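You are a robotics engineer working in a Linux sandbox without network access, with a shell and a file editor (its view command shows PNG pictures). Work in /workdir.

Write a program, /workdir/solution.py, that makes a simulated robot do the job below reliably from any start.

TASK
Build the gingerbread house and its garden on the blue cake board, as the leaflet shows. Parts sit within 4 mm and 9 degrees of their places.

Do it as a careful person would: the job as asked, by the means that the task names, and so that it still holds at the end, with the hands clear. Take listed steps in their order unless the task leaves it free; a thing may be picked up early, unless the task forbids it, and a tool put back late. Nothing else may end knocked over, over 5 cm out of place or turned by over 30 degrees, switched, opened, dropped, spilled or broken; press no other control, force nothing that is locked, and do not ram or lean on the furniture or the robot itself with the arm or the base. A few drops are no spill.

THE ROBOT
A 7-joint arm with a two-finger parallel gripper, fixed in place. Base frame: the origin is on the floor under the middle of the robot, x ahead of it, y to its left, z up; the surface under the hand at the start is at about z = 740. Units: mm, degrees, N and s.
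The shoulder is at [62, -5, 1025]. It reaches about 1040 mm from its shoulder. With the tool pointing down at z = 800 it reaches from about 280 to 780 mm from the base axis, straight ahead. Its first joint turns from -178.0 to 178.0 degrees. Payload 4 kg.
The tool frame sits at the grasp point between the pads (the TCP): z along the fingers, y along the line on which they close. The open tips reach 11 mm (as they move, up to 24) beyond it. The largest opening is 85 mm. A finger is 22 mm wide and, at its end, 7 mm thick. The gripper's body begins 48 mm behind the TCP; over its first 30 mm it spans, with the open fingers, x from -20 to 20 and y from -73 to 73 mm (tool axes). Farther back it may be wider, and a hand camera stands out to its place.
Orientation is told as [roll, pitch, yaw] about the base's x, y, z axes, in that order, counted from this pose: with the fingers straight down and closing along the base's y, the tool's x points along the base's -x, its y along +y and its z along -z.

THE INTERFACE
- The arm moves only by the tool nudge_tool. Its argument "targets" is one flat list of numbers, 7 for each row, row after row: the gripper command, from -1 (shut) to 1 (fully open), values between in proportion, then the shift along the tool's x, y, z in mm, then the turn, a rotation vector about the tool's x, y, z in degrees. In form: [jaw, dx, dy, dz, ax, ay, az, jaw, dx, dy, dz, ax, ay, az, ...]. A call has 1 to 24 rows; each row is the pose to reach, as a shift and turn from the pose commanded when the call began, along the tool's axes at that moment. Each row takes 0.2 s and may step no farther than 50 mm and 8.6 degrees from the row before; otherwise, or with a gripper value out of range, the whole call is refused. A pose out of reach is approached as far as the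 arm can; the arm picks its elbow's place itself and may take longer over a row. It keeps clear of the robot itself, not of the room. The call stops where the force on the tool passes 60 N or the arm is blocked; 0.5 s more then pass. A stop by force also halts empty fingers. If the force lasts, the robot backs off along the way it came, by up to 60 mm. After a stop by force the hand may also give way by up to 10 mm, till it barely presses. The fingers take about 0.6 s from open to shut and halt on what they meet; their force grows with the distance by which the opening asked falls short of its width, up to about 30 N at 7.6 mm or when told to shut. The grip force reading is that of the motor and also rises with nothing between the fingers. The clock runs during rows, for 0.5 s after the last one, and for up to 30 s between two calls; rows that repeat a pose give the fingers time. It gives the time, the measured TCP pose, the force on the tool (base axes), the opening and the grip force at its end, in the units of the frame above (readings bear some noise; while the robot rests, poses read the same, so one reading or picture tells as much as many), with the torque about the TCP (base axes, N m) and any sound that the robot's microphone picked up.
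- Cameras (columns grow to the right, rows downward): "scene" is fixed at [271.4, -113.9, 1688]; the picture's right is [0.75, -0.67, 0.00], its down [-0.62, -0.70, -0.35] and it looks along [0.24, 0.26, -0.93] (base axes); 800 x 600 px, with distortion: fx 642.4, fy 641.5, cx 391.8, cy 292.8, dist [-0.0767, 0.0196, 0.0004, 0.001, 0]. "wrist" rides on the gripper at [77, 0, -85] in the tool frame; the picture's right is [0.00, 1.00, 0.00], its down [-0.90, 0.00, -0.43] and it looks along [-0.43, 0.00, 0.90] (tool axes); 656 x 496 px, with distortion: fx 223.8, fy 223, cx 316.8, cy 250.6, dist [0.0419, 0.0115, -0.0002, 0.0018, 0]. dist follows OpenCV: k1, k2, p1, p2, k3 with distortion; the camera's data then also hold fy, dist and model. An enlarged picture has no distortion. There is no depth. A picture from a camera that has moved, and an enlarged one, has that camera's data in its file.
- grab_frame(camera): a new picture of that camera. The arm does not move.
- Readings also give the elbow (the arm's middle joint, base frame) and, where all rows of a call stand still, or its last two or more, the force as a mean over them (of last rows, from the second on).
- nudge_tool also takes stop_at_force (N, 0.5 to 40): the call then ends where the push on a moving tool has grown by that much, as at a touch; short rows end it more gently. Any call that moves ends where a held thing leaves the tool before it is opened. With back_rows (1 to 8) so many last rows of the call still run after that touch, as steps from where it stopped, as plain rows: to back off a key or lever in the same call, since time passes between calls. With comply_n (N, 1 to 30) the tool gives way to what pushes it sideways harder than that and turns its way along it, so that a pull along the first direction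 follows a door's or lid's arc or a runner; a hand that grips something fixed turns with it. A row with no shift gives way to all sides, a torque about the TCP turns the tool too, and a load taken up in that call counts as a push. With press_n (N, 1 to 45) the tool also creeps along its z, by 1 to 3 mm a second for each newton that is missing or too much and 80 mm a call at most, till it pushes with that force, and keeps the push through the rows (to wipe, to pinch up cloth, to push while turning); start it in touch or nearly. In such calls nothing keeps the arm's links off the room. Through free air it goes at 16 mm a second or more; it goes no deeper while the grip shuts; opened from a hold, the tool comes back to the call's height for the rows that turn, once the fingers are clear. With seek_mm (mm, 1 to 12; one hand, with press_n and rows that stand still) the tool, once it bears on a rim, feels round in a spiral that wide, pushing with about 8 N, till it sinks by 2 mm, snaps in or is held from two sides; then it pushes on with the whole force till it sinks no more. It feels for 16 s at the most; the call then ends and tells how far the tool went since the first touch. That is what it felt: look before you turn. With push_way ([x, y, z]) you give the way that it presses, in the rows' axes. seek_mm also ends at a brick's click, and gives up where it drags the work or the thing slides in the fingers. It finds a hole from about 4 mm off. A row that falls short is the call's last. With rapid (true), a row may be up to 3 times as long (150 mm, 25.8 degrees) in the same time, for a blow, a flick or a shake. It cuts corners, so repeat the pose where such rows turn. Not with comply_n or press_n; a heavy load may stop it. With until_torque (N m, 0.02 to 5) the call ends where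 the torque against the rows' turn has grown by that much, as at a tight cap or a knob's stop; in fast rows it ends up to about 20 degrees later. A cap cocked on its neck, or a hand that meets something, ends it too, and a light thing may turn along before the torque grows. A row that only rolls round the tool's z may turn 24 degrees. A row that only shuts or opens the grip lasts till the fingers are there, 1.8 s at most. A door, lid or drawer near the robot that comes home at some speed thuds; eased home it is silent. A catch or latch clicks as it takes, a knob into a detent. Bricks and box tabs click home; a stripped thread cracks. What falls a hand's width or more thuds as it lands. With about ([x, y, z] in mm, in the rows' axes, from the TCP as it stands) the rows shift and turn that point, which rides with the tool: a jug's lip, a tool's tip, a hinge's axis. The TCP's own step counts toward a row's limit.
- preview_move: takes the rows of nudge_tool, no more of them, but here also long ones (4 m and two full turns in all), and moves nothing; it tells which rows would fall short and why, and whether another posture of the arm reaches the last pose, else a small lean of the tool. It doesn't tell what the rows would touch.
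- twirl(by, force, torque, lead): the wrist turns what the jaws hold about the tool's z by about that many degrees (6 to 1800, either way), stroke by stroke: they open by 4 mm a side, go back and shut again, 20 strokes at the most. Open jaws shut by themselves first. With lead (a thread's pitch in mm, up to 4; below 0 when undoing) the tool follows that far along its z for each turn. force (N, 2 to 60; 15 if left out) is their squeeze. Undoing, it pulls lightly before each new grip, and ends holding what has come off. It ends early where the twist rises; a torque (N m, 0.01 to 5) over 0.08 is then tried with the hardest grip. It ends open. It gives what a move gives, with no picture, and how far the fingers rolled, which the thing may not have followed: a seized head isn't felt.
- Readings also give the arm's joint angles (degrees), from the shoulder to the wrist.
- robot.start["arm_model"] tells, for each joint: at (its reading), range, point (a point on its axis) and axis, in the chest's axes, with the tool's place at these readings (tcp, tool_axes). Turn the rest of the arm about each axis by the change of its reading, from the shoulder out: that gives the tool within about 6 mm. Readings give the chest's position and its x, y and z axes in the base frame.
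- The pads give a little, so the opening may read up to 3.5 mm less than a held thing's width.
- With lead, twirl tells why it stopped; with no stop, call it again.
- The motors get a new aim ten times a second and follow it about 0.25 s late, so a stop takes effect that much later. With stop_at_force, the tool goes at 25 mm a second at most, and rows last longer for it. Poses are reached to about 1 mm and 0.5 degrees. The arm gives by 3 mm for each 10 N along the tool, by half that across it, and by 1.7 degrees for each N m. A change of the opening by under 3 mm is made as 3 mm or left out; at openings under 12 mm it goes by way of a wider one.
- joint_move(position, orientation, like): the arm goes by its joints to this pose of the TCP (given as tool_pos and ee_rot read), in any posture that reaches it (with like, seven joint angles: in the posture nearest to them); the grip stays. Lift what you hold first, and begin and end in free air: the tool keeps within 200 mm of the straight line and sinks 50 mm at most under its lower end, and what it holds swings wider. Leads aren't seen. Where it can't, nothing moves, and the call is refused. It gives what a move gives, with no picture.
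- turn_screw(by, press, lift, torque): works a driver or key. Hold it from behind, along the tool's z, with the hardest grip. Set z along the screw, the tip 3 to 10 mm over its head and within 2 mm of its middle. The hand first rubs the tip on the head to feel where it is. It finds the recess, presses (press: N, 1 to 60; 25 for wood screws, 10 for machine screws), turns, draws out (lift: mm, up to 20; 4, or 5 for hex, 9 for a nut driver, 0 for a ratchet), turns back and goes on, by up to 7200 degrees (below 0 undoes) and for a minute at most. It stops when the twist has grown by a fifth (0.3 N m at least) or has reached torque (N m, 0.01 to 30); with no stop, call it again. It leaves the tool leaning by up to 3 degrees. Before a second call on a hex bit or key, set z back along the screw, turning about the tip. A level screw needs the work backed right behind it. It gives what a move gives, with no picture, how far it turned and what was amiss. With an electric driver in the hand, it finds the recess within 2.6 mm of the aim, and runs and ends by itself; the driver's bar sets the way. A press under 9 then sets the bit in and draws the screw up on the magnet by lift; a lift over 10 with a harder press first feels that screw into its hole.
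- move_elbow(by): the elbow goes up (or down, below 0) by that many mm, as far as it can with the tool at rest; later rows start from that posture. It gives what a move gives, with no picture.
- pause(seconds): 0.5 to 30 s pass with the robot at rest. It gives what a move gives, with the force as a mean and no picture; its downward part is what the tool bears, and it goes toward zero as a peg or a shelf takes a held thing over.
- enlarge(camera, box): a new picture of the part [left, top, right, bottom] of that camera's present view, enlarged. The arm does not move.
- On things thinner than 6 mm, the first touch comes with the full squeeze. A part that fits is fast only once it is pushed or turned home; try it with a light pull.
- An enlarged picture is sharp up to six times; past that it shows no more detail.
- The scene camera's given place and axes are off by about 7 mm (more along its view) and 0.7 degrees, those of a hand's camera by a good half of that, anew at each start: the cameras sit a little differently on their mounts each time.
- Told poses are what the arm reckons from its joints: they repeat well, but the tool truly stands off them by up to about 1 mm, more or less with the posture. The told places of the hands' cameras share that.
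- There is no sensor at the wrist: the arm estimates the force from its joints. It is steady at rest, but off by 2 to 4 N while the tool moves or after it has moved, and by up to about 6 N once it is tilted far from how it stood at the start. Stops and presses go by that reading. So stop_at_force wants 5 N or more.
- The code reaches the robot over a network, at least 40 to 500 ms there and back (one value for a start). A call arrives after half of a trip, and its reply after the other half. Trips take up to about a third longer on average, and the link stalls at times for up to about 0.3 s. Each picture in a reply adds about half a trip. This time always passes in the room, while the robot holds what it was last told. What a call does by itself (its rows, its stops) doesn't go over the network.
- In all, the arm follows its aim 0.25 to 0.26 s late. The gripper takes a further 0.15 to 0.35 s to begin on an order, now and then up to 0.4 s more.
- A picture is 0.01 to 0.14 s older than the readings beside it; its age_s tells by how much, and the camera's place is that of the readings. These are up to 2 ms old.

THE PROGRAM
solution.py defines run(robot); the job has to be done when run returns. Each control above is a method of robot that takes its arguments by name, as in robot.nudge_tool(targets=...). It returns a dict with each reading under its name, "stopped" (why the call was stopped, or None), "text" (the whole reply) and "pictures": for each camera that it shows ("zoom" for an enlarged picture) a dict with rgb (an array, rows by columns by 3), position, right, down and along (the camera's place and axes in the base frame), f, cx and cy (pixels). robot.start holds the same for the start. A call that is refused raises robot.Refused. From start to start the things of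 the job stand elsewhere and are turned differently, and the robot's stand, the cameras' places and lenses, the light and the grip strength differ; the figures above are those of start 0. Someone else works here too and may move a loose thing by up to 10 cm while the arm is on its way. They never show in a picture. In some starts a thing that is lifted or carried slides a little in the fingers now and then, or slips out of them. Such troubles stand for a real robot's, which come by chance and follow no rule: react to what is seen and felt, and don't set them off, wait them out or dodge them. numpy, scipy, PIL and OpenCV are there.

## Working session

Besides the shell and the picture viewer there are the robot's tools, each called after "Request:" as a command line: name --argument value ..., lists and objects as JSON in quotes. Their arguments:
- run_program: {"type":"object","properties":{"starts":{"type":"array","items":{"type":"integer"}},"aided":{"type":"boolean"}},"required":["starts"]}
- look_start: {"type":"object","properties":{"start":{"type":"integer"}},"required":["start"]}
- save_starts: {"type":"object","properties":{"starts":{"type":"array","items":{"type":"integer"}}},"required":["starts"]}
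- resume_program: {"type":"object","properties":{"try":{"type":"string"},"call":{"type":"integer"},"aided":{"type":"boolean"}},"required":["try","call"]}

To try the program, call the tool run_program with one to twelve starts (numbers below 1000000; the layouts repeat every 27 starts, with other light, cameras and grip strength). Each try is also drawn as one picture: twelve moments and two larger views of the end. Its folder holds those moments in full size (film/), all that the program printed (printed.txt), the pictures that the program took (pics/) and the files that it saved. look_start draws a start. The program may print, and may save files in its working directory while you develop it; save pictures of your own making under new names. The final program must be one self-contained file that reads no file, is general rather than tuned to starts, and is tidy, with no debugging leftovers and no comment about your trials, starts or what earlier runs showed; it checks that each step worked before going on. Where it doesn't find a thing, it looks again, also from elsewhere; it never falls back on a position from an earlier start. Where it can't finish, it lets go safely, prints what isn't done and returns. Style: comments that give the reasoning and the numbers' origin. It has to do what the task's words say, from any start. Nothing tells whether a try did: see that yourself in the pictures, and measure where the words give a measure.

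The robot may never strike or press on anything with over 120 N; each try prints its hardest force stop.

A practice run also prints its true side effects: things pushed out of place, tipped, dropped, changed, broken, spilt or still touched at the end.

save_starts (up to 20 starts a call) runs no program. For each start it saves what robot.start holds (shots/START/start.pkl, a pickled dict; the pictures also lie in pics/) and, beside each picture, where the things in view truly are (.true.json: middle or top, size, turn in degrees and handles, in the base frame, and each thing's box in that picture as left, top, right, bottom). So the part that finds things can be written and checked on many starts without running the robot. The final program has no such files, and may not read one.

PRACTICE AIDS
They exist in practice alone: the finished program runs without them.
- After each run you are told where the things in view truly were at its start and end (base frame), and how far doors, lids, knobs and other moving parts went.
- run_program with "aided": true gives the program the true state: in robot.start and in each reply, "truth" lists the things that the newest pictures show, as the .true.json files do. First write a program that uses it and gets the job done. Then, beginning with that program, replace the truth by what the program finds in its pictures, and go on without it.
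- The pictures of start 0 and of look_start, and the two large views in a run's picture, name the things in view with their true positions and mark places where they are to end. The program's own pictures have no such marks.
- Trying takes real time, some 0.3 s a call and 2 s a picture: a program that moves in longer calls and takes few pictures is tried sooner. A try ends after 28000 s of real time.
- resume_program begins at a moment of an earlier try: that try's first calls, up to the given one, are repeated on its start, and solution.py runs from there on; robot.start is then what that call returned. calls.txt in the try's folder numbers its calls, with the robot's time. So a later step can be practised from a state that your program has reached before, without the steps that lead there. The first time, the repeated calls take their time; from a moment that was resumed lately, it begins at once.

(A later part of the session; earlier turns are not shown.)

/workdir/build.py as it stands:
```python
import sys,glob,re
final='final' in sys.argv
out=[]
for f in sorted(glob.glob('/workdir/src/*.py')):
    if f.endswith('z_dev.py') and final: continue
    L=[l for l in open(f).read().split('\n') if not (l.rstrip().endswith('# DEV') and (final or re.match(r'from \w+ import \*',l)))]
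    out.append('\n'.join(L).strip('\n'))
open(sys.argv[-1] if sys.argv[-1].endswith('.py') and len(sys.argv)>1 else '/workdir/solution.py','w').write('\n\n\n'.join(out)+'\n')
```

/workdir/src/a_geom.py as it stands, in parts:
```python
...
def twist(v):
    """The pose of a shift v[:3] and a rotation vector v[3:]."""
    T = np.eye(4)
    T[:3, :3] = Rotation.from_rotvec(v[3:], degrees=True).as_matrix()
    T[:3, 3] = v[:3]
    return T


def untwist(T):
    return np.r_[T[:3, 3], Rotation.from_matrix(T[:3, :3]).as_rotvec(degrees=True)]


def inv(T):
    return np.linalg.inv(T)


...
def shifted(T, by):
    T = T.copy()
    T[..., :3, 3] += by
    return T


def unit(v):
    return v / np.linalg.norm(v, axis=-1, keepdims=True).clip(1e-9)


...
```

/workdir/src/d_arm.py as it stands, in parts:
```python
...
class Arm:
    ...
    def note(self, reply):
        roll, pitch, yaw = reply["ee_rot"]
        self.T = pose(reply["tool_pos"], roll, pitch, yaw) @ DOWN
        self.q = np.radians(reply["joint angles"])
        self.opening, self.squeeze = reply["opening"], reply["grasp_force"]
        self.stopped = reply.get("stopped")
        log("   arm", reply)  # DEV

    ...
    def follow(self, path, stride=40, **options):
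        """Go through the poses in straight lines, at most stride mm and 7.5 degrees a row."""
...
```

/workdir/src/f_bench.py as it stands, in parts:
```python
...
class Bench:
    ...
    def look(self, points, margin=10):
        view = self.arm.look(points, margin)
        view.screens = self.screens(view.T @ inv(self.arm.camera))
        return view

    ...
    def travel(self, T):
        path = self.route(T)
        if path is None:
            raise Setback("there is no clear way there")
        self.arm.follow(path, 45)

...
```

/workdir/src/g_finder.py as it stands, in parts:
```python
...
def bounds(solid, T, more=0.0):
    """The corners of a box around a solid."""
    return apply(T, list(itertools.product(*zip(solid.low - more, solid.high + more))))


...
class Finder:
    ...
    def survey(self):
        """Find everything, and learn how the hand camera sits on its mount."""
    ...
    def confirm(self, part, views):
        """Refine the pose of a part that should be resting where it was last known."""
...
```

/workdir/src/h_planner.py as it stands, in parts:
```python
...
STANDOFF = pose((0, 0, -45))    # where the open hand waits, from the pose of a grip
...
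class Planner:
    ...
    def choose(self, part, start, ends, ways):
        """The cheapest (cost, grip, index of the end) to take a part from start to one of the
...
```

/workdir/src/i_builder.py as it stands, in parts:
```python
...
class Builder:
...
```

```bash
cd /workdir; mkdir -p bak; cp -r src bak/src_015; grep -v "   arm" runs/015_start3/log.txt | sed 's/ sd \[[^]]*\]//' | sed -n '6,9p;26,75p' | cut -c1-150;  tail -14 runs/015_start3/log.txt | cut -c1-150; echo; tail -12 runs/015_start7/log.txt | cut -c1-170
```

```text
[49/10] calibrated q0.84 n14865 at [292.9 503.6 753. ] ypr [-45.7   0.   -0. ] [-0.58 -1.19 -0.7  -0.13 -0.    0.12]
[49/11] calibrated q0.84 n14865 at [292.9 503.6 753. ] ypr [-45.7   0.   -0. ] [ 0.   -0.02 -0.   -0.   -0.    0.  ]
[49/12] slotted holder q0.80 n2599 at [ 97.4 659.4 750.2] ypr [45.5 -0.   0. ]
[49/12] flat holder q0.67 n1958 at [446.5 350.  750.1] ypr [44.9  0.   0. ]
[69/13] pinch 7.00 0.10 6.80 1.70
[71/13] pinch 7.00 0.45 6.80 3.80
[76/13] hold q1.00 n124 [-0.95 -0.66  0.71  0.17  0.17  0.01] [0.91 0.1  1.12 0.22 1.33 0.15]
[76/13] board q0.89 n1578 at [291.6 501.8 752.9] ypr [-45.6   0.   -0. ]
[78/13] hold q1.00 n121 [-1.26 -0.68  1.23  0.23  0.19  0.02] [0.89 0.11 1.14 0.23 1.31 0.15]
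[78/13] board q0.83 n1561 at [291.8 501.9 753.1] ypr [-45.6   0.    0. ]
[78/13] off by 0.96 0.37
[85/13] hold q1.00 n121 [-1.29 -0.74  1.54  0.3  -0.3   0.06] [0.87 0.11 1.05 0.23 1.16 0.15]
[85/14] board q0.83 n1560 at [291.7 502.1 753.1] ypr [-45.7   0.    0. ]
[85/14] seated 0.75 0.65
[89/14] confirm window gable q1.00 n182 at [358.5 565.5 753.2] ypr [134.6   0.6  -0. ]
[89/14] left 0.73 0.66
[89/14] plan door gable 2.54 board tilts 44.81 45.00
[94/14] confirm door gable q1.00 n182 at [192.  754.1 749.6] ypr [135.6   0.1   0.1]
[102/14] pinch 7.00 0.10 7.60 0.10
[105/14] pinch 7.00 0.45 7.30 0.50
[108/14] pinch 7.00 0.60 7.30 0.90
[110/14] pinch 7.00 0.70 7.30 2.70
[114/14] hold q0.96 n132 [ 0.08 -0.69  0.02 -0.25 -0.08  0.09] [0.65 0.09 0.64 0.18 0.58 0.18]
[114/14] board q0.87 n927 at [293.1 501.9 753. ] ypr [-45.7  -0.    0. ]
[117/14] hold q1.00 n130 [ 0.11 -0.75  0.04 -0.4  -0.05  0.13] [0.63 0.09 0.63 0.18 0.58 0.18]
[117/14] board q0.89 n983 at [292.6 501.9 752.9] ypr [-45.7  -0.    0. ]
[117/14] off by 0.91 0.33
[124/14] hold q0.98 n130 [-0.32 -0.79  0.54 -0.39 -0.73  0.08] [0.84 0.09 0.82 0.18 0.72 0.18]
[124/15] board q0.91 n1024 at [292.5 502.  753. ] ypr [-45.7   0.    0. ]
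[124/15] seated 0.91 0.74
[128/15] confirm door gable q0.98 n182 at [302.9 510.4 752.7] ypr [134.4   0.9   0.1]
[128/15] left 0.64 0.86
[128/15] plan left side piece 0.00 board tilts 0.19 0.00
[133/15] confirm left side piece q0.91 n182 at [  3.4 562.  750.1] ypr [135.5  -0.1  -0.5]
[142/15] pinch 7.00 0.10 7.60 0.10
[145/15] pinch 7.00 0.45 7.30 0.10
[147/15] pinch 7.00 0.60 6.80 1.10
[150/15] pinch 7.00 0.70 6.80 3.10
[157/15] hold q0.94 n120 [-0.66 -0.6   0.12 -0.27  0.33 -0.06] [0.58 0.16 1.15 0.17 0.61 0.26]
[157/15] board q0.77 n1043 at [292.7 503.6 753.4] ypr [-45.7  -0.   -0. ]
[157/15] confirm window gable q0.86 n160 at [358.8 566.8 753. ] ypr [134.6   0.1   0. ]
[157/15] confirm door gable q0.69 n163 at [302.  511.4 753.1] ypr [134.4   0.2  -0. ]
[159/15] hold q0.94 n120 [-0.84 -0.64  0.52 -0.44  0.43 -0.05] [0.55 0.15 1.13 0.17 0.56 0.26]
[159/16] board q0.74 n928 at [292.7 503.7 753.5] ypr [-45.7  -0.   -0. ]
[159/16] confirm window gable q0.85 n158 at [358.6 566.7 752.9] ypr [134.6  -0.   -0. ]
[159/16] confirm door gable q0.71 n154 at [301.5 511.3 753.5] ypr [134.9   0.1  -0.1]
[159/16] off by 0.83 0.47
[169/16] hold q0.93 n30 [-1.09 -0.45  0.12 -0.43 -0.19 -0.02] [1.33 0.17 1.06 0.3  2.14 0.29]
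[169/16] board q0.67 n428 at [292.7 503.5 753.4] ypr [-45.6  -0.   -0. ]
[169/16] confirm window gable q0.91 n122 at [358.1 567.1 753. ] ypr [135.    0.2  -0.2]
[169/16] confirm door gable q0.78 n55 at [301.2 509.5 754.1] ypr [135.4   0.2   0.1]
[169/16] seated 2.93 1.05
[173/16] confirm left side piece q0.95 n94 at [298.1 569.9 753.6] ypr [44.6  1.  -0.4]
[173/16] left 1.97 1.08
[236/18] pinch 18 0.45 17.60 0.00
[238/18]    arm [417.1, 327.6, 787.1] [-0.1, 14.6, 164.8] o23.5 g0.0 F[0.3, 0.1, 0.7] q[52, 40, 1, 106, 26, 30, -88]  
[239/18]    arm [417.1, 327.6, 787.1] [-0.1, 14.6, 164.8] o17.6 g0.0 F[0.1, 0.2, 0.8] q[52, 40, 1, 106, 26, 30, -88]  
[239/18] pinch 18 0.60 17.60 0.00
[240/18]    arm [417.1, 327.6, 787.1] [-0.1, 14.6, 164.8] o23.5 g0.1 F[0.2, 0.2, 0.9] q[52, 40, 1, 106, 26, 30, -88]  
[242/18]    arm [417.1, 327.6, 787.1] [-0.1, 14.6, 164.8] o17.6 g0.1 F[0.2, -0.2, 0.8] q[52, 40, 1, 106, 26, 30, -88]  
[242/18] pinch 18 0.70 17.60 0.10
[243/18]    arm [417.1, 327.6, 787.1] [-0.1, 14.6, 164.8] o23.5 g0.1 F[0.3, -0.3, 1.0] q[52, 40, 1, 106, 26, 30, -88]  
[244/18]    arm [417.1, 327.6, 787.0] [-0.2, 14.6, 164.8] o17.6 g1.7 F[0.2, 0.1, 0.9] q[52, 40, 1, 106, 26, 30, -88]  
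[244/18] pinch 18 0.80 17.60 1.70
[245/18]    arm [417.1, 327.6, 787.0] [-0.2, 14.6, 164.8] o24.3 g0.0 F[0.2, 0.0, 0.9] q[52, 40, 1, 106, 26, 30, -88]  
[247/18]    arm [417.1, 327.6, 787.0] [-0.2, 14.6, 164.8] o17.6 g0.4 F[0.3, 0.0, 1.0] q[52, 40, 1, 106, 26, 30, -88]  
[247/18] pinch 18 0.90 17.60 0.40
[248/18]    arm [417.1, 327.6, 787.0] [-0.2, 14.6, 164.8] o24.3 g0.0 F[0.4, 0.1, 1.0] q[52, 40, 1, 106, 26, 30, -88]  

[239/17] board q0.61 n387 at [263.4 485.4 753.3] ypr [-143.6   -0.    -0. ] sd [0.11 0.12 0.16 0.03 0.03 0.09]
[239/17] confirm window gable q0.97 n59 at [319.1 411.4 754. ] ypr [36.5 -0.  -0. ] sd [0.44 0.76 0.65 0.55 0.36 0.69]
[239/17] confirm door gable q0.46 n195 at [271.8 475.  753.7] ypr [36.7  0.   0. ] sd [0.36 0.21 0.63 0.24 0.36 0.17]
[239/17] off by 0.78 0.82
[242/17]    arm [258.7, 416.3, 898.0] [-0.1, 1.0, -53.9] o6.8 g3.4 F[0.3, -1.9, 1.0] q[24, 52, -74, 95, 52, 74, 18]  
[243/17]    arm [259.6, 415.7, 897.9] [0.0, 1.4, -53.4] o6.8 g3.6 F[-0.1, -2.4, 0.4] q[24, 52, -75, 96, 52, 73, 18]  
[245/17]    arm [259.7, 415.8, 897.9] [0.0, 1.4, -53.5] o6.8 g3.4 F[-0.3, -2.3, 0.4] q[24, 52, -75, 96, 52, 73, 18]  
[250/17]    arm [259.0, 417.0, 819.6] [-0.2, 1.1, -53.8] o6.8 g3.4 F[-0.4, -2.0, 3.0] q[26, 59, -69, 100, 60, 66, 12]  
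[250/17] hold q0.85 n34 [-0.26 -0.3  -0.38 -0.01 -1.62  0.03] [1.3  0.18 1.14 0.3  2.42 0.26]
[250/17] board q0.47 n303 at [263.6 485.4 753.3] ypr [-143.6    0.     0. ] sd [0.14 0.15 0.16 0.03 0.03 0.13]
[250/17] confirm window gable q0.94 n18 at [319.6 410.8 754.3] ypr [37.  0. -0.] sd [0.88 1.07 0.55 0.63 0.64 0.69]
[250/17] confirm door gable q0.36 n173 at [271.2 475.5 753.9] ypr [36.8 -0.3  0.3] sd [0.35 0.29 0.63 0.36 0.53 0.4 ]
```

View /workdir/runs/015_start7/film.png

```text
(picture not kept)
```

```bash
cd /workdir; awk '$2>=60 && $2<=72 || $2>=226 && $2<=238' runs/015_start3/calls.txt | tr '\n' ';'; echo; grep -n "   arm" runs/015_start3/log.txt | awk -F'[][/]' '($2>=60 && $2<=72) || ($2>=226 && $2<=238)' | cut -c1-100; cat > solution.py <<'EOF'
import numpy as np
def run(robot):
    def jaw(o):
        r=robot.nudge_tool(targets=[2*o/85-1,0,0,0,0,0,0]); return r
    w=robot.start['opening']
    asks=np.arange(17.6,16.3,-0.1) if w>25 else np.arange(7.1,5.6,-0.1)
    for a in asks:
        out=[]
        for k in range(6):
            jaw(asks[0]+(6 if k%2 else 11)); r=jaw(a); out.append('%.1f/%.1f'%(r['opening'],r['grasp_force']))
            if r.get('heard'): print('%.2f'%a,out,r['heard']); return
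        print('%.2f'%a,' '.join(out))
EOF
```

```text
22 62.9 s nudge_tool;23 64.4 s nudge_tool;24 66.0 s nudge_tool;25 67.5 s nudge_tool;26 68.8 s nudge_tool;27 70.0 s nudge_tool;28 71.1 s nudge_tool;120 227.7 s nudge_tool;121 229.3 s nudge_tool;122 230.8 s nudge_tool;123 232.4 s nudge_tool;124 233.7 s nudge_tool;125 234.8 s nudge_tool;126 236.2 s nudge_tool;127 237.5 s nudge_tool;
38:[60/13]    arm [179.3, 703.0, 889.7] [0.9, 29.9, -43.9] o18.1 g0.1 F[2.9, -2.4, -0.7] q[49, 66, -
40:[63/13]    arm [164.9, 718.0, 849.0] [0.3, 29.9, -44.2] o18.1 g0.1 F[3.1, -1.3, 0.9] q[52, 70, -5
41:[64/13]    arm [163.8, 719.0, 849.4] [-0.3, 29.8, -44.5] o18.1 g0.1 F[2.9, -2.4, -0.7] q[52, 70, 
42:[66/13]    arm [164.6, 718.2, 849.4] [0.3, 29.9, -44.2] o18.1 g0.1 F[1.2, -1.8, -0.7] q[52, 70, -
43:[68/13]    arm [164.5, 718.2, 849.4] [0.3, 29.9, -44.2] o18.1 g0.1 F[1.4, -1.8, -0.6] q[52, 70, -
44:[69/13]    arm [164.5, 719.3, 849.4] [0.3, 29.6, -44.6] o6.8 g1.7 F[0.4, -1.1, -0.2] q[52, 69, -5
46:[70/13]    arm [165.0, 719.0, 849.0] [0.3, 29.6, -44.5] o12.7 g0.0 F[-0.1, -1.6, -0.7] q[52, 70, 
47:[71/13]    arm [165.0, 719.0, 848.9] [0.3, 29.6, -44.6] o6.8 g3.8 F[0.2, -1.4, -0.7] q[52, 70, -5
192:[228/18]    arm [416.5, 327.2, 786.6] [0.1, 15.1, 164.9] o28.9 g0.1 F[-0.3, 0.4, 1.9] q[52, 40, 
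193:[229/18]    arm [416.9, 327.7, 787.0] [0.1, 15.1, 164.9] o28.9 g0.1 F[-0.2, 0.6, 2.2] q[52, 40, 
194:[231/18]    arm [417.1, 327.6, 787.2] [-0.1, 14.6, 165.3] o28.9 g0.0 F[0.2, 0.2, 0.9] q[51, 40, 
195:[232/18]    arm [417.1, 327.6, 787.1] [-0.1, 14.6, 164.8] o28.9 g0.2 F[0.3, 0.1, 1.2] q[52, 40, 
196:[234/18]    arm [417.1, 327.6, 787.1] [-0.1, 14.6, 164.8] o17.6 g0.0 F[0.1, 0.0, 0.9] q[52, 40, 
198:[235/18]    arm [417.1, 327.6, 787.1] [-0.1, 14.6, 164.8] o23.5 g0.0 F[0.0, 0.0, 1.1] q[52, 40, 
199:[236/18]    arm [417.1, 327.6, 787.0] [-0.1, 14.6, 164.8] o17.6 g0.0 F[0.2, 0.1, 0.5] q[52, 40, 
201:[238/18]    arm [417.1, 327.6, 787.1] [-0.1, 14.6, 164.8] o23.5 g0.0 F[0.3, 0.1, 0.7] q[52, 40, 
```

Request:
resume_program --try "015_start3" --call 123

```text
start 3: the program ran to its end; ended at 451 s after 168 calls; force stops 0; side effects: roof is still touched; picture: runs/016_start3/film.png
truly, at the start (base frame, mm): blue cake board middle [293.0, 503.0, 754.0], turned -46.0 degrees; gingerbread window gable middle [161.0, 723.0, 803.0], turned -44.0 degrees; gingerbread door gable middle [192.0, 755.0, 803.0], turned -44.0 degrees; gingerbread side piece middle [3.0, 562.0, 781.0], turned -44.0 degrees; gingerbread side piece middle [35.0, 594.0, 781.0], turned -44.0 degrees; gingerbread roof piece middle [421.0, 325.0, 762.0], turned 45.0 degrees; gingerbread roof piece middle [486.0, 390.0, 762.0], turned 45.0 degrees; gingerbread chimney middle [542.0, 446.0, 768.0], turned -45.0 degrees; forked tree half middle [98.0, 659.0, 783.0], turned -44.0 degrees; pointed tree half middle [129.0, 691.0, 793.0], turned -44.0 degrees; gingerbread figure middle [66.0, 626.0, 783.0], turned -44.0 degrees; red lollipop middle [574.0, 411.0, 784.0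], turned -45.0 degrees; yellow lollipop middle [511.0, 479.0, 784.0], turned -45.0 degrees; gingerbread fence middle [347.0, 251.0, 766.0], turned -45.0 degrees; gingerbread fence middle [377.0, 281.0, 766.0], turned -45.0 degrees; peg block middle [467.0, 142.0, 760.0], turned -45.0 degrees
truly, at the end (base frame, mm): blue cake board middle [293.0, 503.0, 754.0], turned -46.0 degrees; gingerbread window gable middle [358.0, 567.0, 807.0], turned -45.0 degrees; gingerbread door gable middle [302.0, 512.0, 807.0], turned -46.0 degrees; gingerbread side piece middle [299.0, 570.0, 785.0], turned -135.0 degrees; gingerbread side piece middle [361.0, 509.0, 785.0], turned -135.0 degrees; gingerbread roof piece middle [422.0, 326.0, 762.0], turned 45.0 degrees; gingerbread roof piece middle [486.0, 390.0, 762.0], turned 45.0 degrees; gingerbread chimney middle [542.0, 446.0, 768.0], turned -45.0 degrees; forked tree half middle [98.0, 659.0, 783.0], turned -44.0 degrees; pointed tree half middle [129.0, 691.0, 793.0], turned -44.0 degrees; gingerbread figure middle [66.0, 626.0, 783.0], turned -44.0 degrees; red lollipop middle [574.0, 411.0, 784.0], turned -45.0 degrees; yellow lollipop middle [511.0, 479.0, 784.0], turned -45.0 degrees; gingerbread fence middle [347.0, 251.0, 766.0], turned -45.0 degrees; gingerbread fence middle [377.0, 281.0, 766.0], turned -45.0 degrees; flat holder middle [446.0, 350.0, 752.0], turned -45.0 degrees
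17.60 17.6/0.1 17.6/0.0 17.6/0.0 17.6/0.0 17.6/0.0 17.6/0.0
17.50 17.6/0.1 17.6/0.1 17.6/0.0 17.6/0.1 17.6/0.0 17.6/0.1
17.40 17.6/0.1 17.6/0.1 17.6/0.1 17.6/0.0 17.6/0.0 17.6/0.0
17.30 17.6/0.0 17.6/0.0 17.6/0.0 17.6/0.1 17.6/0.0 17.6/0.1
17.20 17.6/1.6 17.6/0.3 17.6/0.1 17.6/0.1 17.6/0.0 17.6/0.0
17.10 17.6/0.0 17.6/0.0 17.6/0.1 17.6/0.2 17.6/0.0 17.6/0.1
17.00 17.6/2.0 17.6/0.7 17.6/0.0 17.6/0.0 17.6/0.0 17.6/0.2
16.90 17.6/2.2 17.6/0.4 17.6/0.1 17.6/0.1 17.6/2.4 17.6/0.5
16.80 17.6/2.4 17.6/0.5 17.6/3.0 17.6/0.7 17.6/2.7 17.6/1.1
16.70 17.6/2.6 17.6/0.5 17.6/2.4 17.6/0.1 17.6/2.6 17.6/0.5
16.60 17.6/2.8 17.6/2.9 17.6/0.7 17.6/2.7 17.6/3.1 17.6/0.8
16.50 17.6/2.8 17.6/3.3 17.6/3.6 17.6/3.4 17.6/4.0 17.6/3.2
16.40 17.6/3.7 17.6/3.4 17.6/3.4 17.6/4.1 17.6/3.8 17.6/3.3
16.30 17.6/3.5 17.6/3.4 17.6/3.1 17.6/3.4 17.6/3.6 17.6/4.0
```

Request:
resume_program --try "015_start3" --call 25

```text
start 3: the program ran to its end; ended at 300 s after 180 calls; force stops 0; side effects: gable back is still touched; picture: runs/017_start3/film.png
truly, at the start (base frame, mm): blue cake board middle [293.0, 503.0, 754.0], turned -46.0 degrees; gingerbread window gable middle [161.0, 723.0, 803.0], turned -44.0 degrees; gingerbread door gable middle [192.0, 755.0, 803.0], turned -44.0 degrees; gingerbread side piece middle [3.0, 562.0, 781.0], turned -44.0 degrees; gingerbread side piece middle [35.0, 594.0, 781.0], turned -44.0 degrees; gingerbread roof piece middle [421.0, 325.0, 762.0], turned 45.0 degrees; gingerbread roof piece middle [486.0, 390.0, 762.0], turned 45.0 degrees; gingerbread chimney middle [542.0, 446.0, 768.0], turned -45.0 degrees; forked tree half middle [98.0, 659.0, 783.0], turned -44.0 degrees; pointed tree half middle [129.0, 691.0,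 793.0], turned -44.0 degrees; gingerbread figure middle [66.0, 626.0, 783.0], turned -44.0 degrees; red lollipop middle [574.0, 411.0, 784.0], turned -45.0 degrees; yellow lollipop middle [511.0, 479.0, 784.0], turned -45.0 degrees; gingerbread fence middle [347.0, 251.0, 766.0], turned -45.0 degrees; gingerbread fence middle [377.0, 281.0, 766.0], turned -45.0 degrees; peg block middle [467.0, 142.0, 760.0], turned -45.0 degrees
truly, at the end (base frame, mm): blue cake board middle [293.0, 503.0, 754.0], turned -46.0 degrees; gingerbread window gable middle [161.0, 723.0, 803.0], turned -45.0 degrees; gingerbread door gable middle [192.0, 755.0, 803.0], turned -44.0 degrees; gingerbread side piece middle [3.0, 562.0, 781.0], turned -44.0 degrees; gingerbread side piece middle [35.0, 594.0, 781.0], turned -44.0 degrees; gingerbread roof piece middle [421.0, 325.0, 762.0], turned 45.0 degrees; gingerbread roof piece middle [486.0, 390.0, 762.0], turned 45.0 degrees; gingerbread chimney middle [542.0, 446.0, 768.0], turned -45.0 degrees; forked tree half middle [98.0, 659.0, 783.0], turned -44.0 degrees; pointed tree half middle [129.0, 691.0, 793.0], turned -44.0 degrees; gingerbread figure middle [66.0, 626.0, 783.0], turned -44.0 degrees; red lollipop middle [574.0, 411.0, 784.0], turned -45.0 degrees; yellow lollipop middle [511.0, 479.0, 784.0], turned -45.0 degrees; gingerbread fence middle [347.0, 251.0, 766.0], turned -45.0 degrees; gingerbread fence middle [377.0, 281.0, 766.0], turned -45.0 degrees; slotted holder middle [98.0, 659.0, 749.0], turned -44.0 degrees
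7.10 7.3/2.1 8.1/0.1 7.6/0.1 7.6/0.1 7.3/0.1 6.8/1.9
7.00 7.6/0.0 7.6/0.1 7.3/0.1 6.8/0.5 6.8/3.1 7.6/0.1
6.90 7.3/0.2 6.8/0.8 6.8/2.9 7.6/0.1 7.3/0.1 6.8/0.4
6.80 6.8/3.2 7.6/0.1 7.3/0.2 6.8/1.0 6.8/2.6 7.6/0.1
6.70 7.3/0.1 6.8/1.2 6.8/3.3 7.6/0.1 7.3/0.1 6.8/0.6
6.60 6.8/3.0 6.8/3.7 7.6/0.0 7.3/0.1 6.8/2.8 6.8/3.8
6.50 6.8/4.4 6.8/4.5 6.8/4.5 6.8/4.3 6.8/3.9 6.8/4.8
6.40 6.8/4.5 6.8/4.3 6.8/4.5 6.8/4.7 6.8/4.7 6.8/3.8
6.30 6.8/4.6 6.8/5.2 6.8/4.9 6.8/4.0 6.8/4.9 6.8/4.5
6.20 6.8/4.4 6.8/4.7 6.8/4.6 6.8/4.2 6.8/4.4 6.8/4.3
6.10 6.8/4.4 6.8/4.6 6.8/4.5 6.8/4.0 6.8/4.6 6.8/4.7
6.00 6.8/4.8 6.8/4.7 6.8/4.4 6.8/4.5 6.8/4.3 6.8/4.4
5.90 6.8/4.6 6.8/4.6 6.8/4.6 6.8/4.2 6.8/4.3 6.8/4.5
5.80 6.8/4.6 6.8/4.0 6.8/4.3 6.8/4.8 6.8/4.1 6.8/4.6
5.70 6.8/4.5 6.8/4.2 6.8/4.3 6.8/4.8 6.8/4.9 6.8/4.1
```

```bash
cd /workdir; cat > solution.py <<'EOF'
import numpy as np
def run(robot):
    def jaw(o,n=1):
        r=robot.nudge_tool(targets=[2*o/85-1,0,0,0,0,0,0]*n); return r
    w=robot.start['opening']
    asks=np.arange(17.6,15.3,-0.1) if w>25 else np.arange(7.1,4.6,-0.1)
    for a in asks:
        out=[]
        for k in range(2):
            jaw(asks[0]+6)
            for r in (jaw(a),robot.pause(seconds=0.5),jaw(a,5),robot.pause(seconds=2)):
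                out.append('%.1f/%.1f'%(r['opening'],r['grasp_force']))
                if r.get('heard'): print('%.2f'%a,out,r['heard']); return
        print('%.2f'%a,' '.join(out))
EOF
```

```text
(no output)
```

Request:
resume_program --try "015_start3" --call 123

```text
start 3: the program ran to its end; ended at 632 s after 240 calls; force stops 0; side effects: roof is still touched; picture: runs/018_start3/film.png
truly, at the start (base frame, mm): blue cake board middle [293.0, 503.0, 754.0], turned -46.0 degrees; gingerbread window gable middle [161.0, 723.0, 803.0], turned -44.0 degrees; gingerbread door gable middle [192.0, 755.0, 803.0], turned -44.0 degrees; gingerbread side piece middle [3.0, 562.0, 781.0], turned -44.0 degrees; gingerbread side piece middle [35.0, 594.0, 781.0], turned -44.0 degrees; gingerbread roof piece middle [421.0, 325.0, 762.0], turned 45.0 degrees; gingerbread roof piece middle [486.0, 390.0, 762.0], turned 45.0 degrees; gingerbread chimney middle [542.0, 446.0, 768.0], turned -45.0 degrees; forked tree half middle [98.0, 659.0, 783.0], turned -44.0 degrees; pointed tree half middle [129.0, 691.0, 793.0], turned -44.0 degrees; gingerbread figure middle [66.0, 626.0, 783.0], turned -44.0 degrees; red lollipop middle [574.0, 411.0, 784.0], turned -45.0 degrees; yellow lollipop middle [511.0, 479.0, 784.0], turned -45.0 degrees; gingerbread fence middle [347.0, 251.0, 766.0], turned -45.0 degrees; gingerbread fence middle [377.0, 281.0, 766.0], turned -45.0 degrees; peg block middle [467.0, 142.0, 760.0], turned -45.0 degrees
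truly, at the end (base frame, mm): blue cake board middle [293.0, 503.0, 754.0], turned -46.0 degrees; gingerbread window gable middle [358.0, 567.0, 807.0], turned -45.0 degrees; gingerbread door gable middle [302.0, 512.0, 807.0], turned -46.0 degrees; gingerbread side piece middle [299.0, 570.0, 785.0], turned -135.0 degrees; gingerbread side piece middle [361.0, 509.0, 785.0], turned -135.0 degrees; gingerbread roof piece middle [422.0, 326.0, 762.0], turned 45.0 degrees; gingerbread roof piece middle [486.0, 390.0, 762.0], turned 45.0 degrees; gingerbread chimney middle [542.0, 446.0, 768.0], turned -45.0 degrees; forked tree half middle [98.0, 659.0, 783.0], turned -44.0 degrees; pointed tree half middle [129.0, 691.0, 793.0], turned -44.0 degrees; gingerbread figure middle [66.0, 626.0, 783.0], turned -44.0 degrees; red lollipop middle [574.0, 410.0, 784.0], turned -43.0 degrees; yellow lollipop middle [512.0, 478.0, 784.0], turned -43.0 degrees; gingerbread fence middle [347.0, 251.0, 766.0], turned -45.0 degrees; gingerbread fence middle [377.0, 281.0, 766.0], turned -45.0 degrees; flat holder middle [446.0, 350.0, 752.0], turned -45.0 degrees
17.60 17.6/0.0 17.6/0.1 17.6/0.0 17.6/0.1 17.6/0.0 17.6/0.0 17.6/0.0 17.6/0.1
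17.50 17.6/0.1 17.6/0.1 17.6/0.0 17.6/0.1 17.6/0.2 17.6/0.1 17.6/0.2 17.6/0.0
17.40 17.6/0.1 17.6/0.1 17.6/0.1 17.6/0.0 17.6/0.1 17.6/0.1 17.6/0.1 17.6/0.0
17.30 17.6/0.0 17.6/0.1 17.6/0.1 17.6/0.0 17.6/0.1 17.6/0.1 17.6/0.0 17.6/0.0
17.20 17.6/1.8 17.6/1.1 17.6/2.0 17.6/1.7 17.6/0.7 17.6/0.7 17.6/0.1 17.6/0.7
17.10 17.6/0.4 17.6/0.3 17.6/0.2 17.6/0.3 17.6/0.0 17.6/0.1 17.6/0.1 17.6/0.2
17.00 17.6/0.0 17.6/0.1 17.6/0.0 17.6/0.1 17.6/0.1 17.6/0.0 17.6/0.2 17.6/0.1
16.90 17.6/2.4 17.6/2.5 17.6/2.9 17.6/2.5 17.6/0.3 17.6/1.0 17.6/0.6 17.6/0.8
16.80 17.6/2.9 17.6/2.9 17.6/2.6 17.6/3.0 17.6/0.4 17.6/0.5 17.6/0.6 17.6/0.8
16.70 17.6/3.3 17.6/3.3 17.6/2.7 17.6/3.5 17.6/0.6 17.6/1.0 17.6/0.4 17.6/1.0
16.60 17.6/3.3 17.6/2.5 17.6/2.7 17.6/2.9 17.6/3.5 17.6/3.6 17.6/3.3 17.6/3.1
16.50 17.6/3.5 17.6/3.6 17.6/3.1 17.6/3.6 17.6/3.5 17.6/3.3 17.6/3.5 17.6/3.2
16.40 17.6/3.4 17.6/3.2 17.6/3.6 17.6/3.8 17.6/3.3 17.6/3.4 17.6/3.6 17.6/3.7
16.30 17.6/3.0 17.6/3.6 17.6/3.6 17.6/3.3 17.6/3.6 17.6/4.2 17.6/3.4 17.6/3.6
16.20 17.6/3.6 17.6/3.4 17.6/3.9 17.6/3.4 17.6/3.6 17.6/3.3 17.6/3.7 17.6/3.3
16.10 17.6/3.8 17.6/3.8 17.6/2.9 17.6/3.9 17.6/3.6 17.6/3.6 17.6/3.5 17.6/3.8
16.00 17.6/3.7 17.6/3.0 17.6/3.6 17.6/3.9 17.6/3.5 17.6/3.6 17.6/3.7 17.6/3.4
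15.90 17.6/3.6 17.6/3.4 17.6/3.8 17.6/3.3 17.6/3.4 17.6/3.6 17.6/2.9 17.6/3.5
15.80 17.6/4.0 17.6/3.5 17.6/3.2 17.6/3.0 17.6/3.1 17.6/2.8 17.6/3.4 17.6/3.5
15.70 17.6/4.0 17.6/3.6 17.6/3.7 17.6/3.6 17.6/3.9 17.6/3.5 17.6/4.3 17.6/3.8
15.60 17.6/3.6 17.6/3.6 17.6/3.7 17.6/3.1 17.6/3.5 17.6/3.6 17.6/3.2 17.6/4.0
15.50 17.6/6.8 17.6/6.5 17.6/7.0 17.6/6.4 17.6/4.2 17.6/4.5 17.6/4.2 17.6/4.5
15.40 17.6/7.1 17.6/6.6 17.6/6.7 17.6/7.0 17.6/7.7 17.6/7.5 17.6/7.2 17.6/7.3
15.30 17.6/7.8 17.6/7.1 17.6/7.3 17.6/7.1 17.6/7.0 17.6/7.1 17.6/6.7 17.6/7.3
```

Request:
resume_program --try "015_start3" --call 25

```text
start 3: the program ran to its end; ended at 441 s after 225 calls; force stops 0; side effects: gable back broken; bit~0/0 is still touched; picture: runs/019_start3/film.png
truly, at the start (base frame, mm): blue cake board middle [293.0, 503.0, 754.0], turned -46.0 degrees; gingerbread window gable middle [161.0, 723.0, 803.0], turned -44.0 degrees; gingerbread door gable middle [192.0, 755.0, 803.0], turned -44.0 degrees; gingerbread side piece middle [3.0, 562.0, 781.0], turned -44.0 degrees; gingerbread side piece middle [35.0, 594.0, 781.0], turned -44.0 degrees; gingerbread roof piece middle [421.0, 325.0, 762.0], turned 45.0 degrees; gingerbread roof piece middle [486.0, 390.0, 762.0], turned 45.0 degrees; gingerbread chimney middle [542.0, 446.0, 768.0], turned -45.0 degrees; forked tree half middle [98.0, 659.0, 783.0], turned -44.0 degrees; pointed tree half middle [129.0, 691.0, 793.0], turned -44.0 degrees; gingerbread figure middle [66.0, 626.0, 783.0], turned -44.0 degrees; red lollipop middle [574.0, 411.0, 784.0], turned -45.0 degrees; yellow lollipop middle [511.0, 479.0, 784.0], turned -45.0 degrees; gingerbread fence middle [347.0, 251.0, 766.0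], turned -45.0 degrees; gingerbread fence middle [377.0, 281.0, 766.0], turned -45.0 degrees; peg block middle [467.0, 142.0, 760.0], turned -45.0 degrees
truly, at the end (base frame, mm): blue cake board middle [293.0, 503.0, 754.0], turned -46.0 degrees; gingerbread window gable middle [2936.0, -8308.0, -59947.0], turned -45.0 degrees; gingerbread door gable middle [192.0, 755.0, 803.0], turned -44.0 degrees; gingerbread side piece middle [3.0, 562.0, 781.0], turned -44.0 degrees; gingerbread side piece middle [35.0, 594.0, 781.0], turned -44.0 degrees; gingerbread roof piece middle [421.0, 325.0, 762.0], turned 45.0 degrees; gingerbread roof piece middle [486.0, 390.0, 762.0], turned 45.0 degrees; gingerbread chimney middle [542.0, 446.0, 768.0], turned -45.0 degrees; forked tree half middle [98.0, 659.0, 783.0], turned -44.0 degrees; pointed tree half middle [129.0, 691.0, 793.0], turned -44.0 degrees; gingerbread figure middle [66.0, 626.0, 783.0], turned -44.0 degrees; red lollipop middle [574.0, 411.0, 784.0], turned -45.0 degrees; yellow lollipop middle [511.0, 479.0, 784.0], turned -45.0 degrees; gingerbread fence middle [347.0, 251.0, 766.0], turned -45.0 degrees; gingerbread fence middle [377.0, 281.0, 766.0], turned -45.0 degrees; slotted holder middle [98.0, 659.0, 749.0], turned -44.0 degrees
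7.10 7.3/1.3 7.3/1.9 6.8/1.5 6.8/1.8 7.6/0.3 7.6/0.2 7.6/0.1 7.6/0.1
7.00 7.6/0.0 7.6/0.1 7.6/0.1 7.6/0.1 7.6/0.0 7.6/0.1 7.6/0.1 7.6/0.0
6.90 6.8/0.0 6.8/0.0 6.8/0.1 6.8/0.1 6.8/3.1 6.8/2.4 6.8/2.6 6.8/2.9
6.80 7.6/0.0 7.6/0.0 7.6/0.1 7.6/0.0 7.3/0.2 7.3/0.0 7.3/0.1 7.3/0.2
6.70 6.8/0.5 6.8/0.2 6.8/0.4 6.8/1.0 6.8/3.2 6.8/2.5 6.8/2.9 6.8/2.8
6.60 6.8/3.7 6.8/4.1 6.8/3.7 6.8/4.2 7.6/0.0 7.6/0.1 7.6/0.0 7.6/0.2
6.50 7.3/0.0 7.3/0.0 7.3/0.0 7.3/0.1 6.8/2.1 6.8/2.9 6.8/2.3 6.8/2.2
6.40 6.8/3.2 6.8/3.0 6.8/3.3 6.8/3.4 6.8/4.3 6.8/4.1 6.8/4.1 6.8/4.2
6.30 6.8/4.4 6.8/4.2 6.8/5.2 6.8/4.3 6.8/4.9 6.8/4.2 6.8/4.6 6.8/4.5
6.20 6.8/4.9 6.8/4.3 6.8/4.3 6.8/4.2 6.8/4.5 6.8/4.1 6.8/5.0 6.8/4.3
6.10 6.8/4.8 6.8/4.5 6.8/4.4 6.8/4.6 6.8/4.5 6.8/4.8 6.8/4.9 6.8/4.4
6.00 6.8/4.2 6.8/4.8 6.8/4.2 6.8/4.1 6.8/4.5 6.8/4.3 6.8/4.1 6.8/4.3
5.90 6.8/4.5 6.8/4.0 6.8/4.1 6.8/4.8 6.8/4.7 6.8/4.6 6.8/4.9 6.8/4.9
5.80 6.8/4.6 6.8/4.7 6.8/4.7 6.8/4.9 6.8/4.7 6.8/4.4 6.8/4.6 6.8/4.3
5.70 6.8/4.4 6.8/4.4 6.8/4.3 6.8/4.1 6.8/4.6 6.8/4.1 6.8/3.9 6.8/3.5
5.60 6.8/4.5 6.8/4.8 6.8/4.6 6.8/4.4 6.8/4.1 6.8/4.2 6.8/4.3 6.8/4.5
5.50 6.8/4.3 6.8/4.3 6.8/4.7 6.8/4.9 6.8/4.7 6.8/5.0 6.8/4.9 6.8/4.3
5.40 6.8/4.0 6.8/4.2 6.8/4.6 6.8/4.4 6.8/4.9 6.8/4.4 6.8/4.3 6.8/4.0
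5.30 6.8/4.5 6.8/4.3 6.8/4.6 6.8/4.4 6.8/4.5 6.8/4.3 6.8/4.4 6.8/4.2
5.20 6.8/4.4 6.8/4.5 6.8/4.7 6.8/4.7 6.8/4.2 6.8/3.9 6.8/4.5 6.8/4.6
5.10 6.8/4.8 6.8/4.3 6.8/4.5 6.8/4.9 6.8/4.9 6.8/4.5 6.8/4.2 6.8/4.1
5.00 6.8/4.0 6.8/4.0 6.8/5.1 6.8/4.0 6.8/4.4 6.8/4.9 6.8/4.7 6.8/4.5
4.90 ['5.9/30.6'] crash
```

```bash
cd /workdir; for d in 006_start6 007_start16 008_start16 009_start16; do echo "== $d"; grep -n -i -B7 -m1 "crash" runs/$d/printed.txt runs/$d/log.txt 2>/dev/null | cut -c1-190 | sed 's/runs[^ ]*txt//'; done; grep -n "def jaw" -A8 runs/009_start16/solution.py; grep -n "def run" -A32 runs/009_start16/solution.py | tail -34
```

```text
== 006_start6
== 007_start16
== 008_start16
-1-side 6.0 open 6.8 0.9 [-0.9, -1.7, -0.8] []
-2-   lifted 6.8 0.7
:3:side 5.0 open 5.9 0.0 [-0.2, 1.5, -0.7] ['heard: crash']
== 009_start16
:1:side 12 6.6:6.8/0.9/-0.1,0.0 6.3:6.8/2.6/-0.1,-0.2 6.1:6.8/3.1/0.0,-0.2 5.9:6.8/3.6/-0.1,-0.2 5.7:6.8/3.0/0.0,-0.1 5.5:4.1/0.0/-0.2,-0.1 crash late None
94:def run(robot):
95-    x=Y(robot); tr=robot.start['truth']
96-    g=lambda n:[t for t in tr if n in t['name']]
97-    J=lambda w:2*w/85-1
98-    x.go(x.cmd,jaw=J(16))
99-    x.jm(mk([450,100,1000],270))
100-    for n,i,dz in (('side',0,12),('side',1,-3),('figure',0,5),('forked',0,5),('pointed',0,5),('window',0,0),('door',0,-8),('fence',0,8)):
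101-        t=g(n)[i]; c=np.array(t['centre']); top=t['foot_top_z'][1]
102-        yaw=270
103-        p=np.array([c[0],c[1],top+dz])
104-        x.go(mk(p+[0,0,75],yaw),mk(p+[0,0,30],yaw),jaw=J(16)); r=x.go(mk(p,yaw),step=10); F0=np.array(r['force'])
105-        out=[]
106-        for w in (6.6,6.3,6.1,5.9,5.7,5.5,5.2,4.8,4,2,0):
107-            r=x.go(mk(p,yaw),jaw=J(w),hold=3); h=r.get('heard')
108-            out.append(f"{w}:{r['opening']}/{r['grasp_force']}/{r['force'][0]-F0[0]:.1f},{r['force'][2]-F0[2]:.1f}"+(' '+str(h) if h else ''))
109-            r=x.go(x.cmd,jaw=J(13),hold=0)
110-            if h or r.get('heard'): out.append('late '+str(r.get('heard'))); break
111-        print(n,dz,' '.join(out))
112-        x.go(mk(p+[0,0,75],yaw))
113-        if n=='door': x.go(mk([480,200,950],yaw))
```

```bash
cd /workdir; for d in 007_start16 008_start16 009_start16; do echo "== $d"; cat runs/$d/printed.txt | cut -c1-230 | head -24; done; grep -n "def go" -A22 runs/009_start16/solution.py | cut -c1-200
```

```text
== 007_start16
unreachable [ 580.  250. 1170.] [246.25778744]
== 008_start16
side 6.0 open 6.8 0.9 [-0.9, -1.7, -0.8] []
   lifted 6.8 0.7
side 5.0 open 5.9 0.0 [-0.2, 1.5, -0.7] ['heard: crash']
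   lifted 5.9 0.1
figure 5.5 open 10.8 17.6 [0.8, 0.5, -1.6] ['heard: crash']
   lifted 10.8 16.7
forked 4.5 open 6.8 24.7 [-0.9, 0.8, -0.2] []
   lifted 6.8 24.6
pointed 4 open 5.9 23.5 [-0.3, 0.7, -1.3] ['heard: crash']
   lifted 5.9 23.4
window 3 open 6.8 25.2 [-1.6, 0.3, -0.8] ['heard: crash']
   lifted 6.8 25.7
door 2 open 6.8 25.1 [-0.7, 0.4, 0.1] []
   lifted 6.8 25.3
fence 5 open 7.3 7.0 [-1.5, -0.4, 0.0] []
   lifted 7.3 6.9
fence 6.5 open 7.3 0.0 [-0.1, 0.0, -1.0] []
   lifted 7.3 0.0
== 009_start16
side 12 6.6:6.8/0.9/-0.1,0.0 6.3:6.8/2.6/-0.1,-0.2 6.1:6.8/3.1/0.0,-0.2 5.9:6.8/3.6/-0.1,-0.2 5.7:6.8/3.0/0.0,-0.1 5.5:4.1/0.0/-0.2,-0.1 crash late None
side -3 6.6:6.8/2.3/0.0,0.1 6.3:6.8/3.6/0.2,-0.1 6.1:6.8/2.4/0.1,-0.1 5.9:6.8/2.8/0.1,-0.1 5.7:6.8/3.2/0.1,0.0 5.5:5.9/0.3/0.2,0.0 crash late None
figure 5 6.6:7.3/1.9/0.0,0.4 6.3:6.8/2.8/-0.1,0.2 6.1:6.8/2.9/-0.1,0.2 5.9:6.8/3.3/-0.2,0.0 5.7:6.8/3.0/-0.1,0.1 5.5:8.9/18.1/-0.3,0.2 crash late None
forked 5 6.6:7.3/2.7/0.1,0.0 6.3:6.8/3.2/0.2,0.0 6.1:6.8/2.7/0.2,0.0 5.9:6.8/3.2/0.1,0.0 5.7:6.8/24.0/0.1,-0.2 5.5:6.8/5.1/0.1,-0.2 5.2:6.8/23.9/-0.1,0.0 4.8:6.8/24.3/0.0,-0.1 4:6.8/23.6/0.1,0.0 2:6.8/24.4/0.1,-0.1 0:6.8/27.9/0.2,
pointed 5 6.6:6.8/0.9/0.0,0.4 6.3:6.8/2.8/0.1,0.2 6.1:6.8/2.8/-0.1,0.0 5.9:6.8/3.0/0.0,-0.1 5.7:6.8/2.6/-0.1,0.0 5.5:6.8/23.2/-0.1,-0.2 crash late None
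window 0 6.6:7.3/1.9/-0.2,0.2 6.3:6.8/3.2/-0.1,0.0 6.1:6.8/2.7/-0.2,0.1 5.9:6.8/3.0/0.0,-0.1 5.7:6.8/3.1/-0.1,0.0 5.5:6.8/23.7/-0.2,0.0 crash late None
door -8 6.6:6.8/1.6/0.1,0.1 6.3:6.8/2.9/0.2,0.2 6.1:6.8/3.3/0.1,0.1 5.9:6.8/2.9/0.3,0.1 5.7:6.8/3.2/0.1,0.0 5.5:6.8/23.2/0.1,0.1 5.2:6.8/22.5/0.2,0.1 4.8:6.8/6.2/0.1,0.1 4:6.8/24.8/0.2,0.0 2:6.8/25.0/0.2,0.1 0:6.8/27.4/0.0,0.0 cra
fence 8 6.6:7.3/2.6/0.7,0.3 6.3:6.8/3.1/0.8,0.8 6.1:6.8/2.8/0.6,0.8 5.9:6.8/2.9/0.6,0.8 5.7:6.8/3.7/0.6,0.8 5.5:6.8/23.8/0.5,0.6 crash late None
12:    def go(s,*Ts,jaw=None,step=40,hold=1,**kw):
13-        if jaw is not None: s.jaw=jaw
14-        P=[]; A=s.cmd
15-        for B in Ts:
16-            rv=Rot.from_matrix(A[:3,:3].T@B[:3,:3]).as_rotvec()
17-            n=int(max(1,np.ceil(np.linalg.norm(B[:3,3]-A[:3,3])/step),np.ceil(np.degrees(np.linalg.norm(rv))/8)))
18-            for i in range(1,n+1):
19-                T=np.eye(4); T[:3,:3]=A[:3,:3]@Rot.from_rotvec(rv*i/n).as_matrix(); T[:3,3]=A[:3,3]+(B[:3,3]-A[:3,3])*i/n; P.append(T)
20-            A=B
21-        P+= [P[-1]]*hold
22-        while P:
23-            C,P=P[:24],P[24:]; rows=[]
24-            for T in C:
25-                D=np.linalg.inv(s.cmd)@T; rows+=[s.jaw,*D[:3,3],*Rot.from_matrix(D[:3,:3]).as_rotvec(degrees=True)]
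26-            s.last=s.r.nudge_tool(targets=[float(v) for v in rows],**kw); s.cmd=C[-1]
27-            M=pose_of(s.last); 
28-            plog('t',s.last['t'],'err',np.round(M[:3,3]-s.cmd[:3,3],2),np.round(Rot.from_matrix(M[:3,:3]@s.cmd[:3,:3].T).as_rotvec(degrees=True),2),'F',s.last['force'],'open',s.last['opening'],s.la
29-            if s.last['stopped']: s.cmd=M; break
30-        return s.last
31-    def zoom(s,box,cam='wrist',tag=''):
32-        r=s.r.enlarge(camera=cam,box=[int(v) for v in box]); p=r['pictures']['zoom']
33-        s.log.append(dict(tag=tag,cam=cam,pic=p,T=pose_of(s.last),opening=s.last['opening'],truth=r.get('truth'))); return r
34-    def save(s): pickle.dump(s.log,open('log.pkl','wb'))
```

```bash
cd /workdir; python build.py; cat >> solution.py <<'EOF'

def run(robot):
    b=Builder(robot); arm,bench=b.arm,b.bench
    b.finder.survey()
    def jaw(o,n=1):
        r=robot.nudge_tool(targets=[2*o/85-1,0,0,0,0,0,0]*n); arm.note(r); arm.asked=o; return r
    order=[2,3,11,7,8,12,13,4,5,6]
    for k,i in enumerate(order):
        part=bench.parts[i]
        ways=[g for g in part.kind.grips]
        c,grip,_=b.planner.choose(part,part.T,[part.T],ways)
        arm.asked=grip.wide
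        bench.travel(part.T@grip.T@STANDOFF)
        b.finder.confirm(part,[bench.look(bounds(part.solid,part.T,15))])
        tool=part.T@grip.T
        arm.follow([tool],10)
        n=1 if k%2==0 else 4
        w={7:7,18:17.7,22:22,32:32}[round(grip.width)]
        out=[]
        for a in w-np.arange(0.1,3.0,0.15):
            r=jaw(a,n); out.append('%.1f'%r['grasp_force']); o=r['opening']
            if r.get('heard') or r['grasp_force']>12: break
            last=o; jaw(w+(6 if k%4<2 else 11))
        print(part.name[:10],'rows',n,'from',6 if k%4<2 else 11,'reads',last,'end %.2f'%(w-a),' '.join(out),r.get('heard'))
        jaw(w+11); arm.follow([tool@STANDOFF],15)
    # settling
    import json
    rng=np.random.default_rng(0); rec=[]
    base=shifted(arm.T,60*Z); arm.follow([base]); cmd=None
    def rows(L):
        r=robot.nudge_tool(targets=np.ravel([[2*arm.asked/85-1,*v] for v in L]).tolist()); arm.note(r); rec.append((L[-1],len(L),arm.T.tolist(),r['joint angles']))
    rows([[0]*6])
    for size in (0,0.3,0.6,1.2,5,20):
        for k in range(8):
            v=(unit(rng.normal(size=3))*size).tolist()+(unit(rng.normal(size=3))*min(size,5)*0.4).tolist()
            rows([v]*(1 if k<4 else 3)); rows([untwist(inv(twist(np.array(v)))).tolist()]*(1 if k<4 else 3))
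    json.dump(rec,open('rec.txt','w'))
EOF
```

```text
(no output)
```

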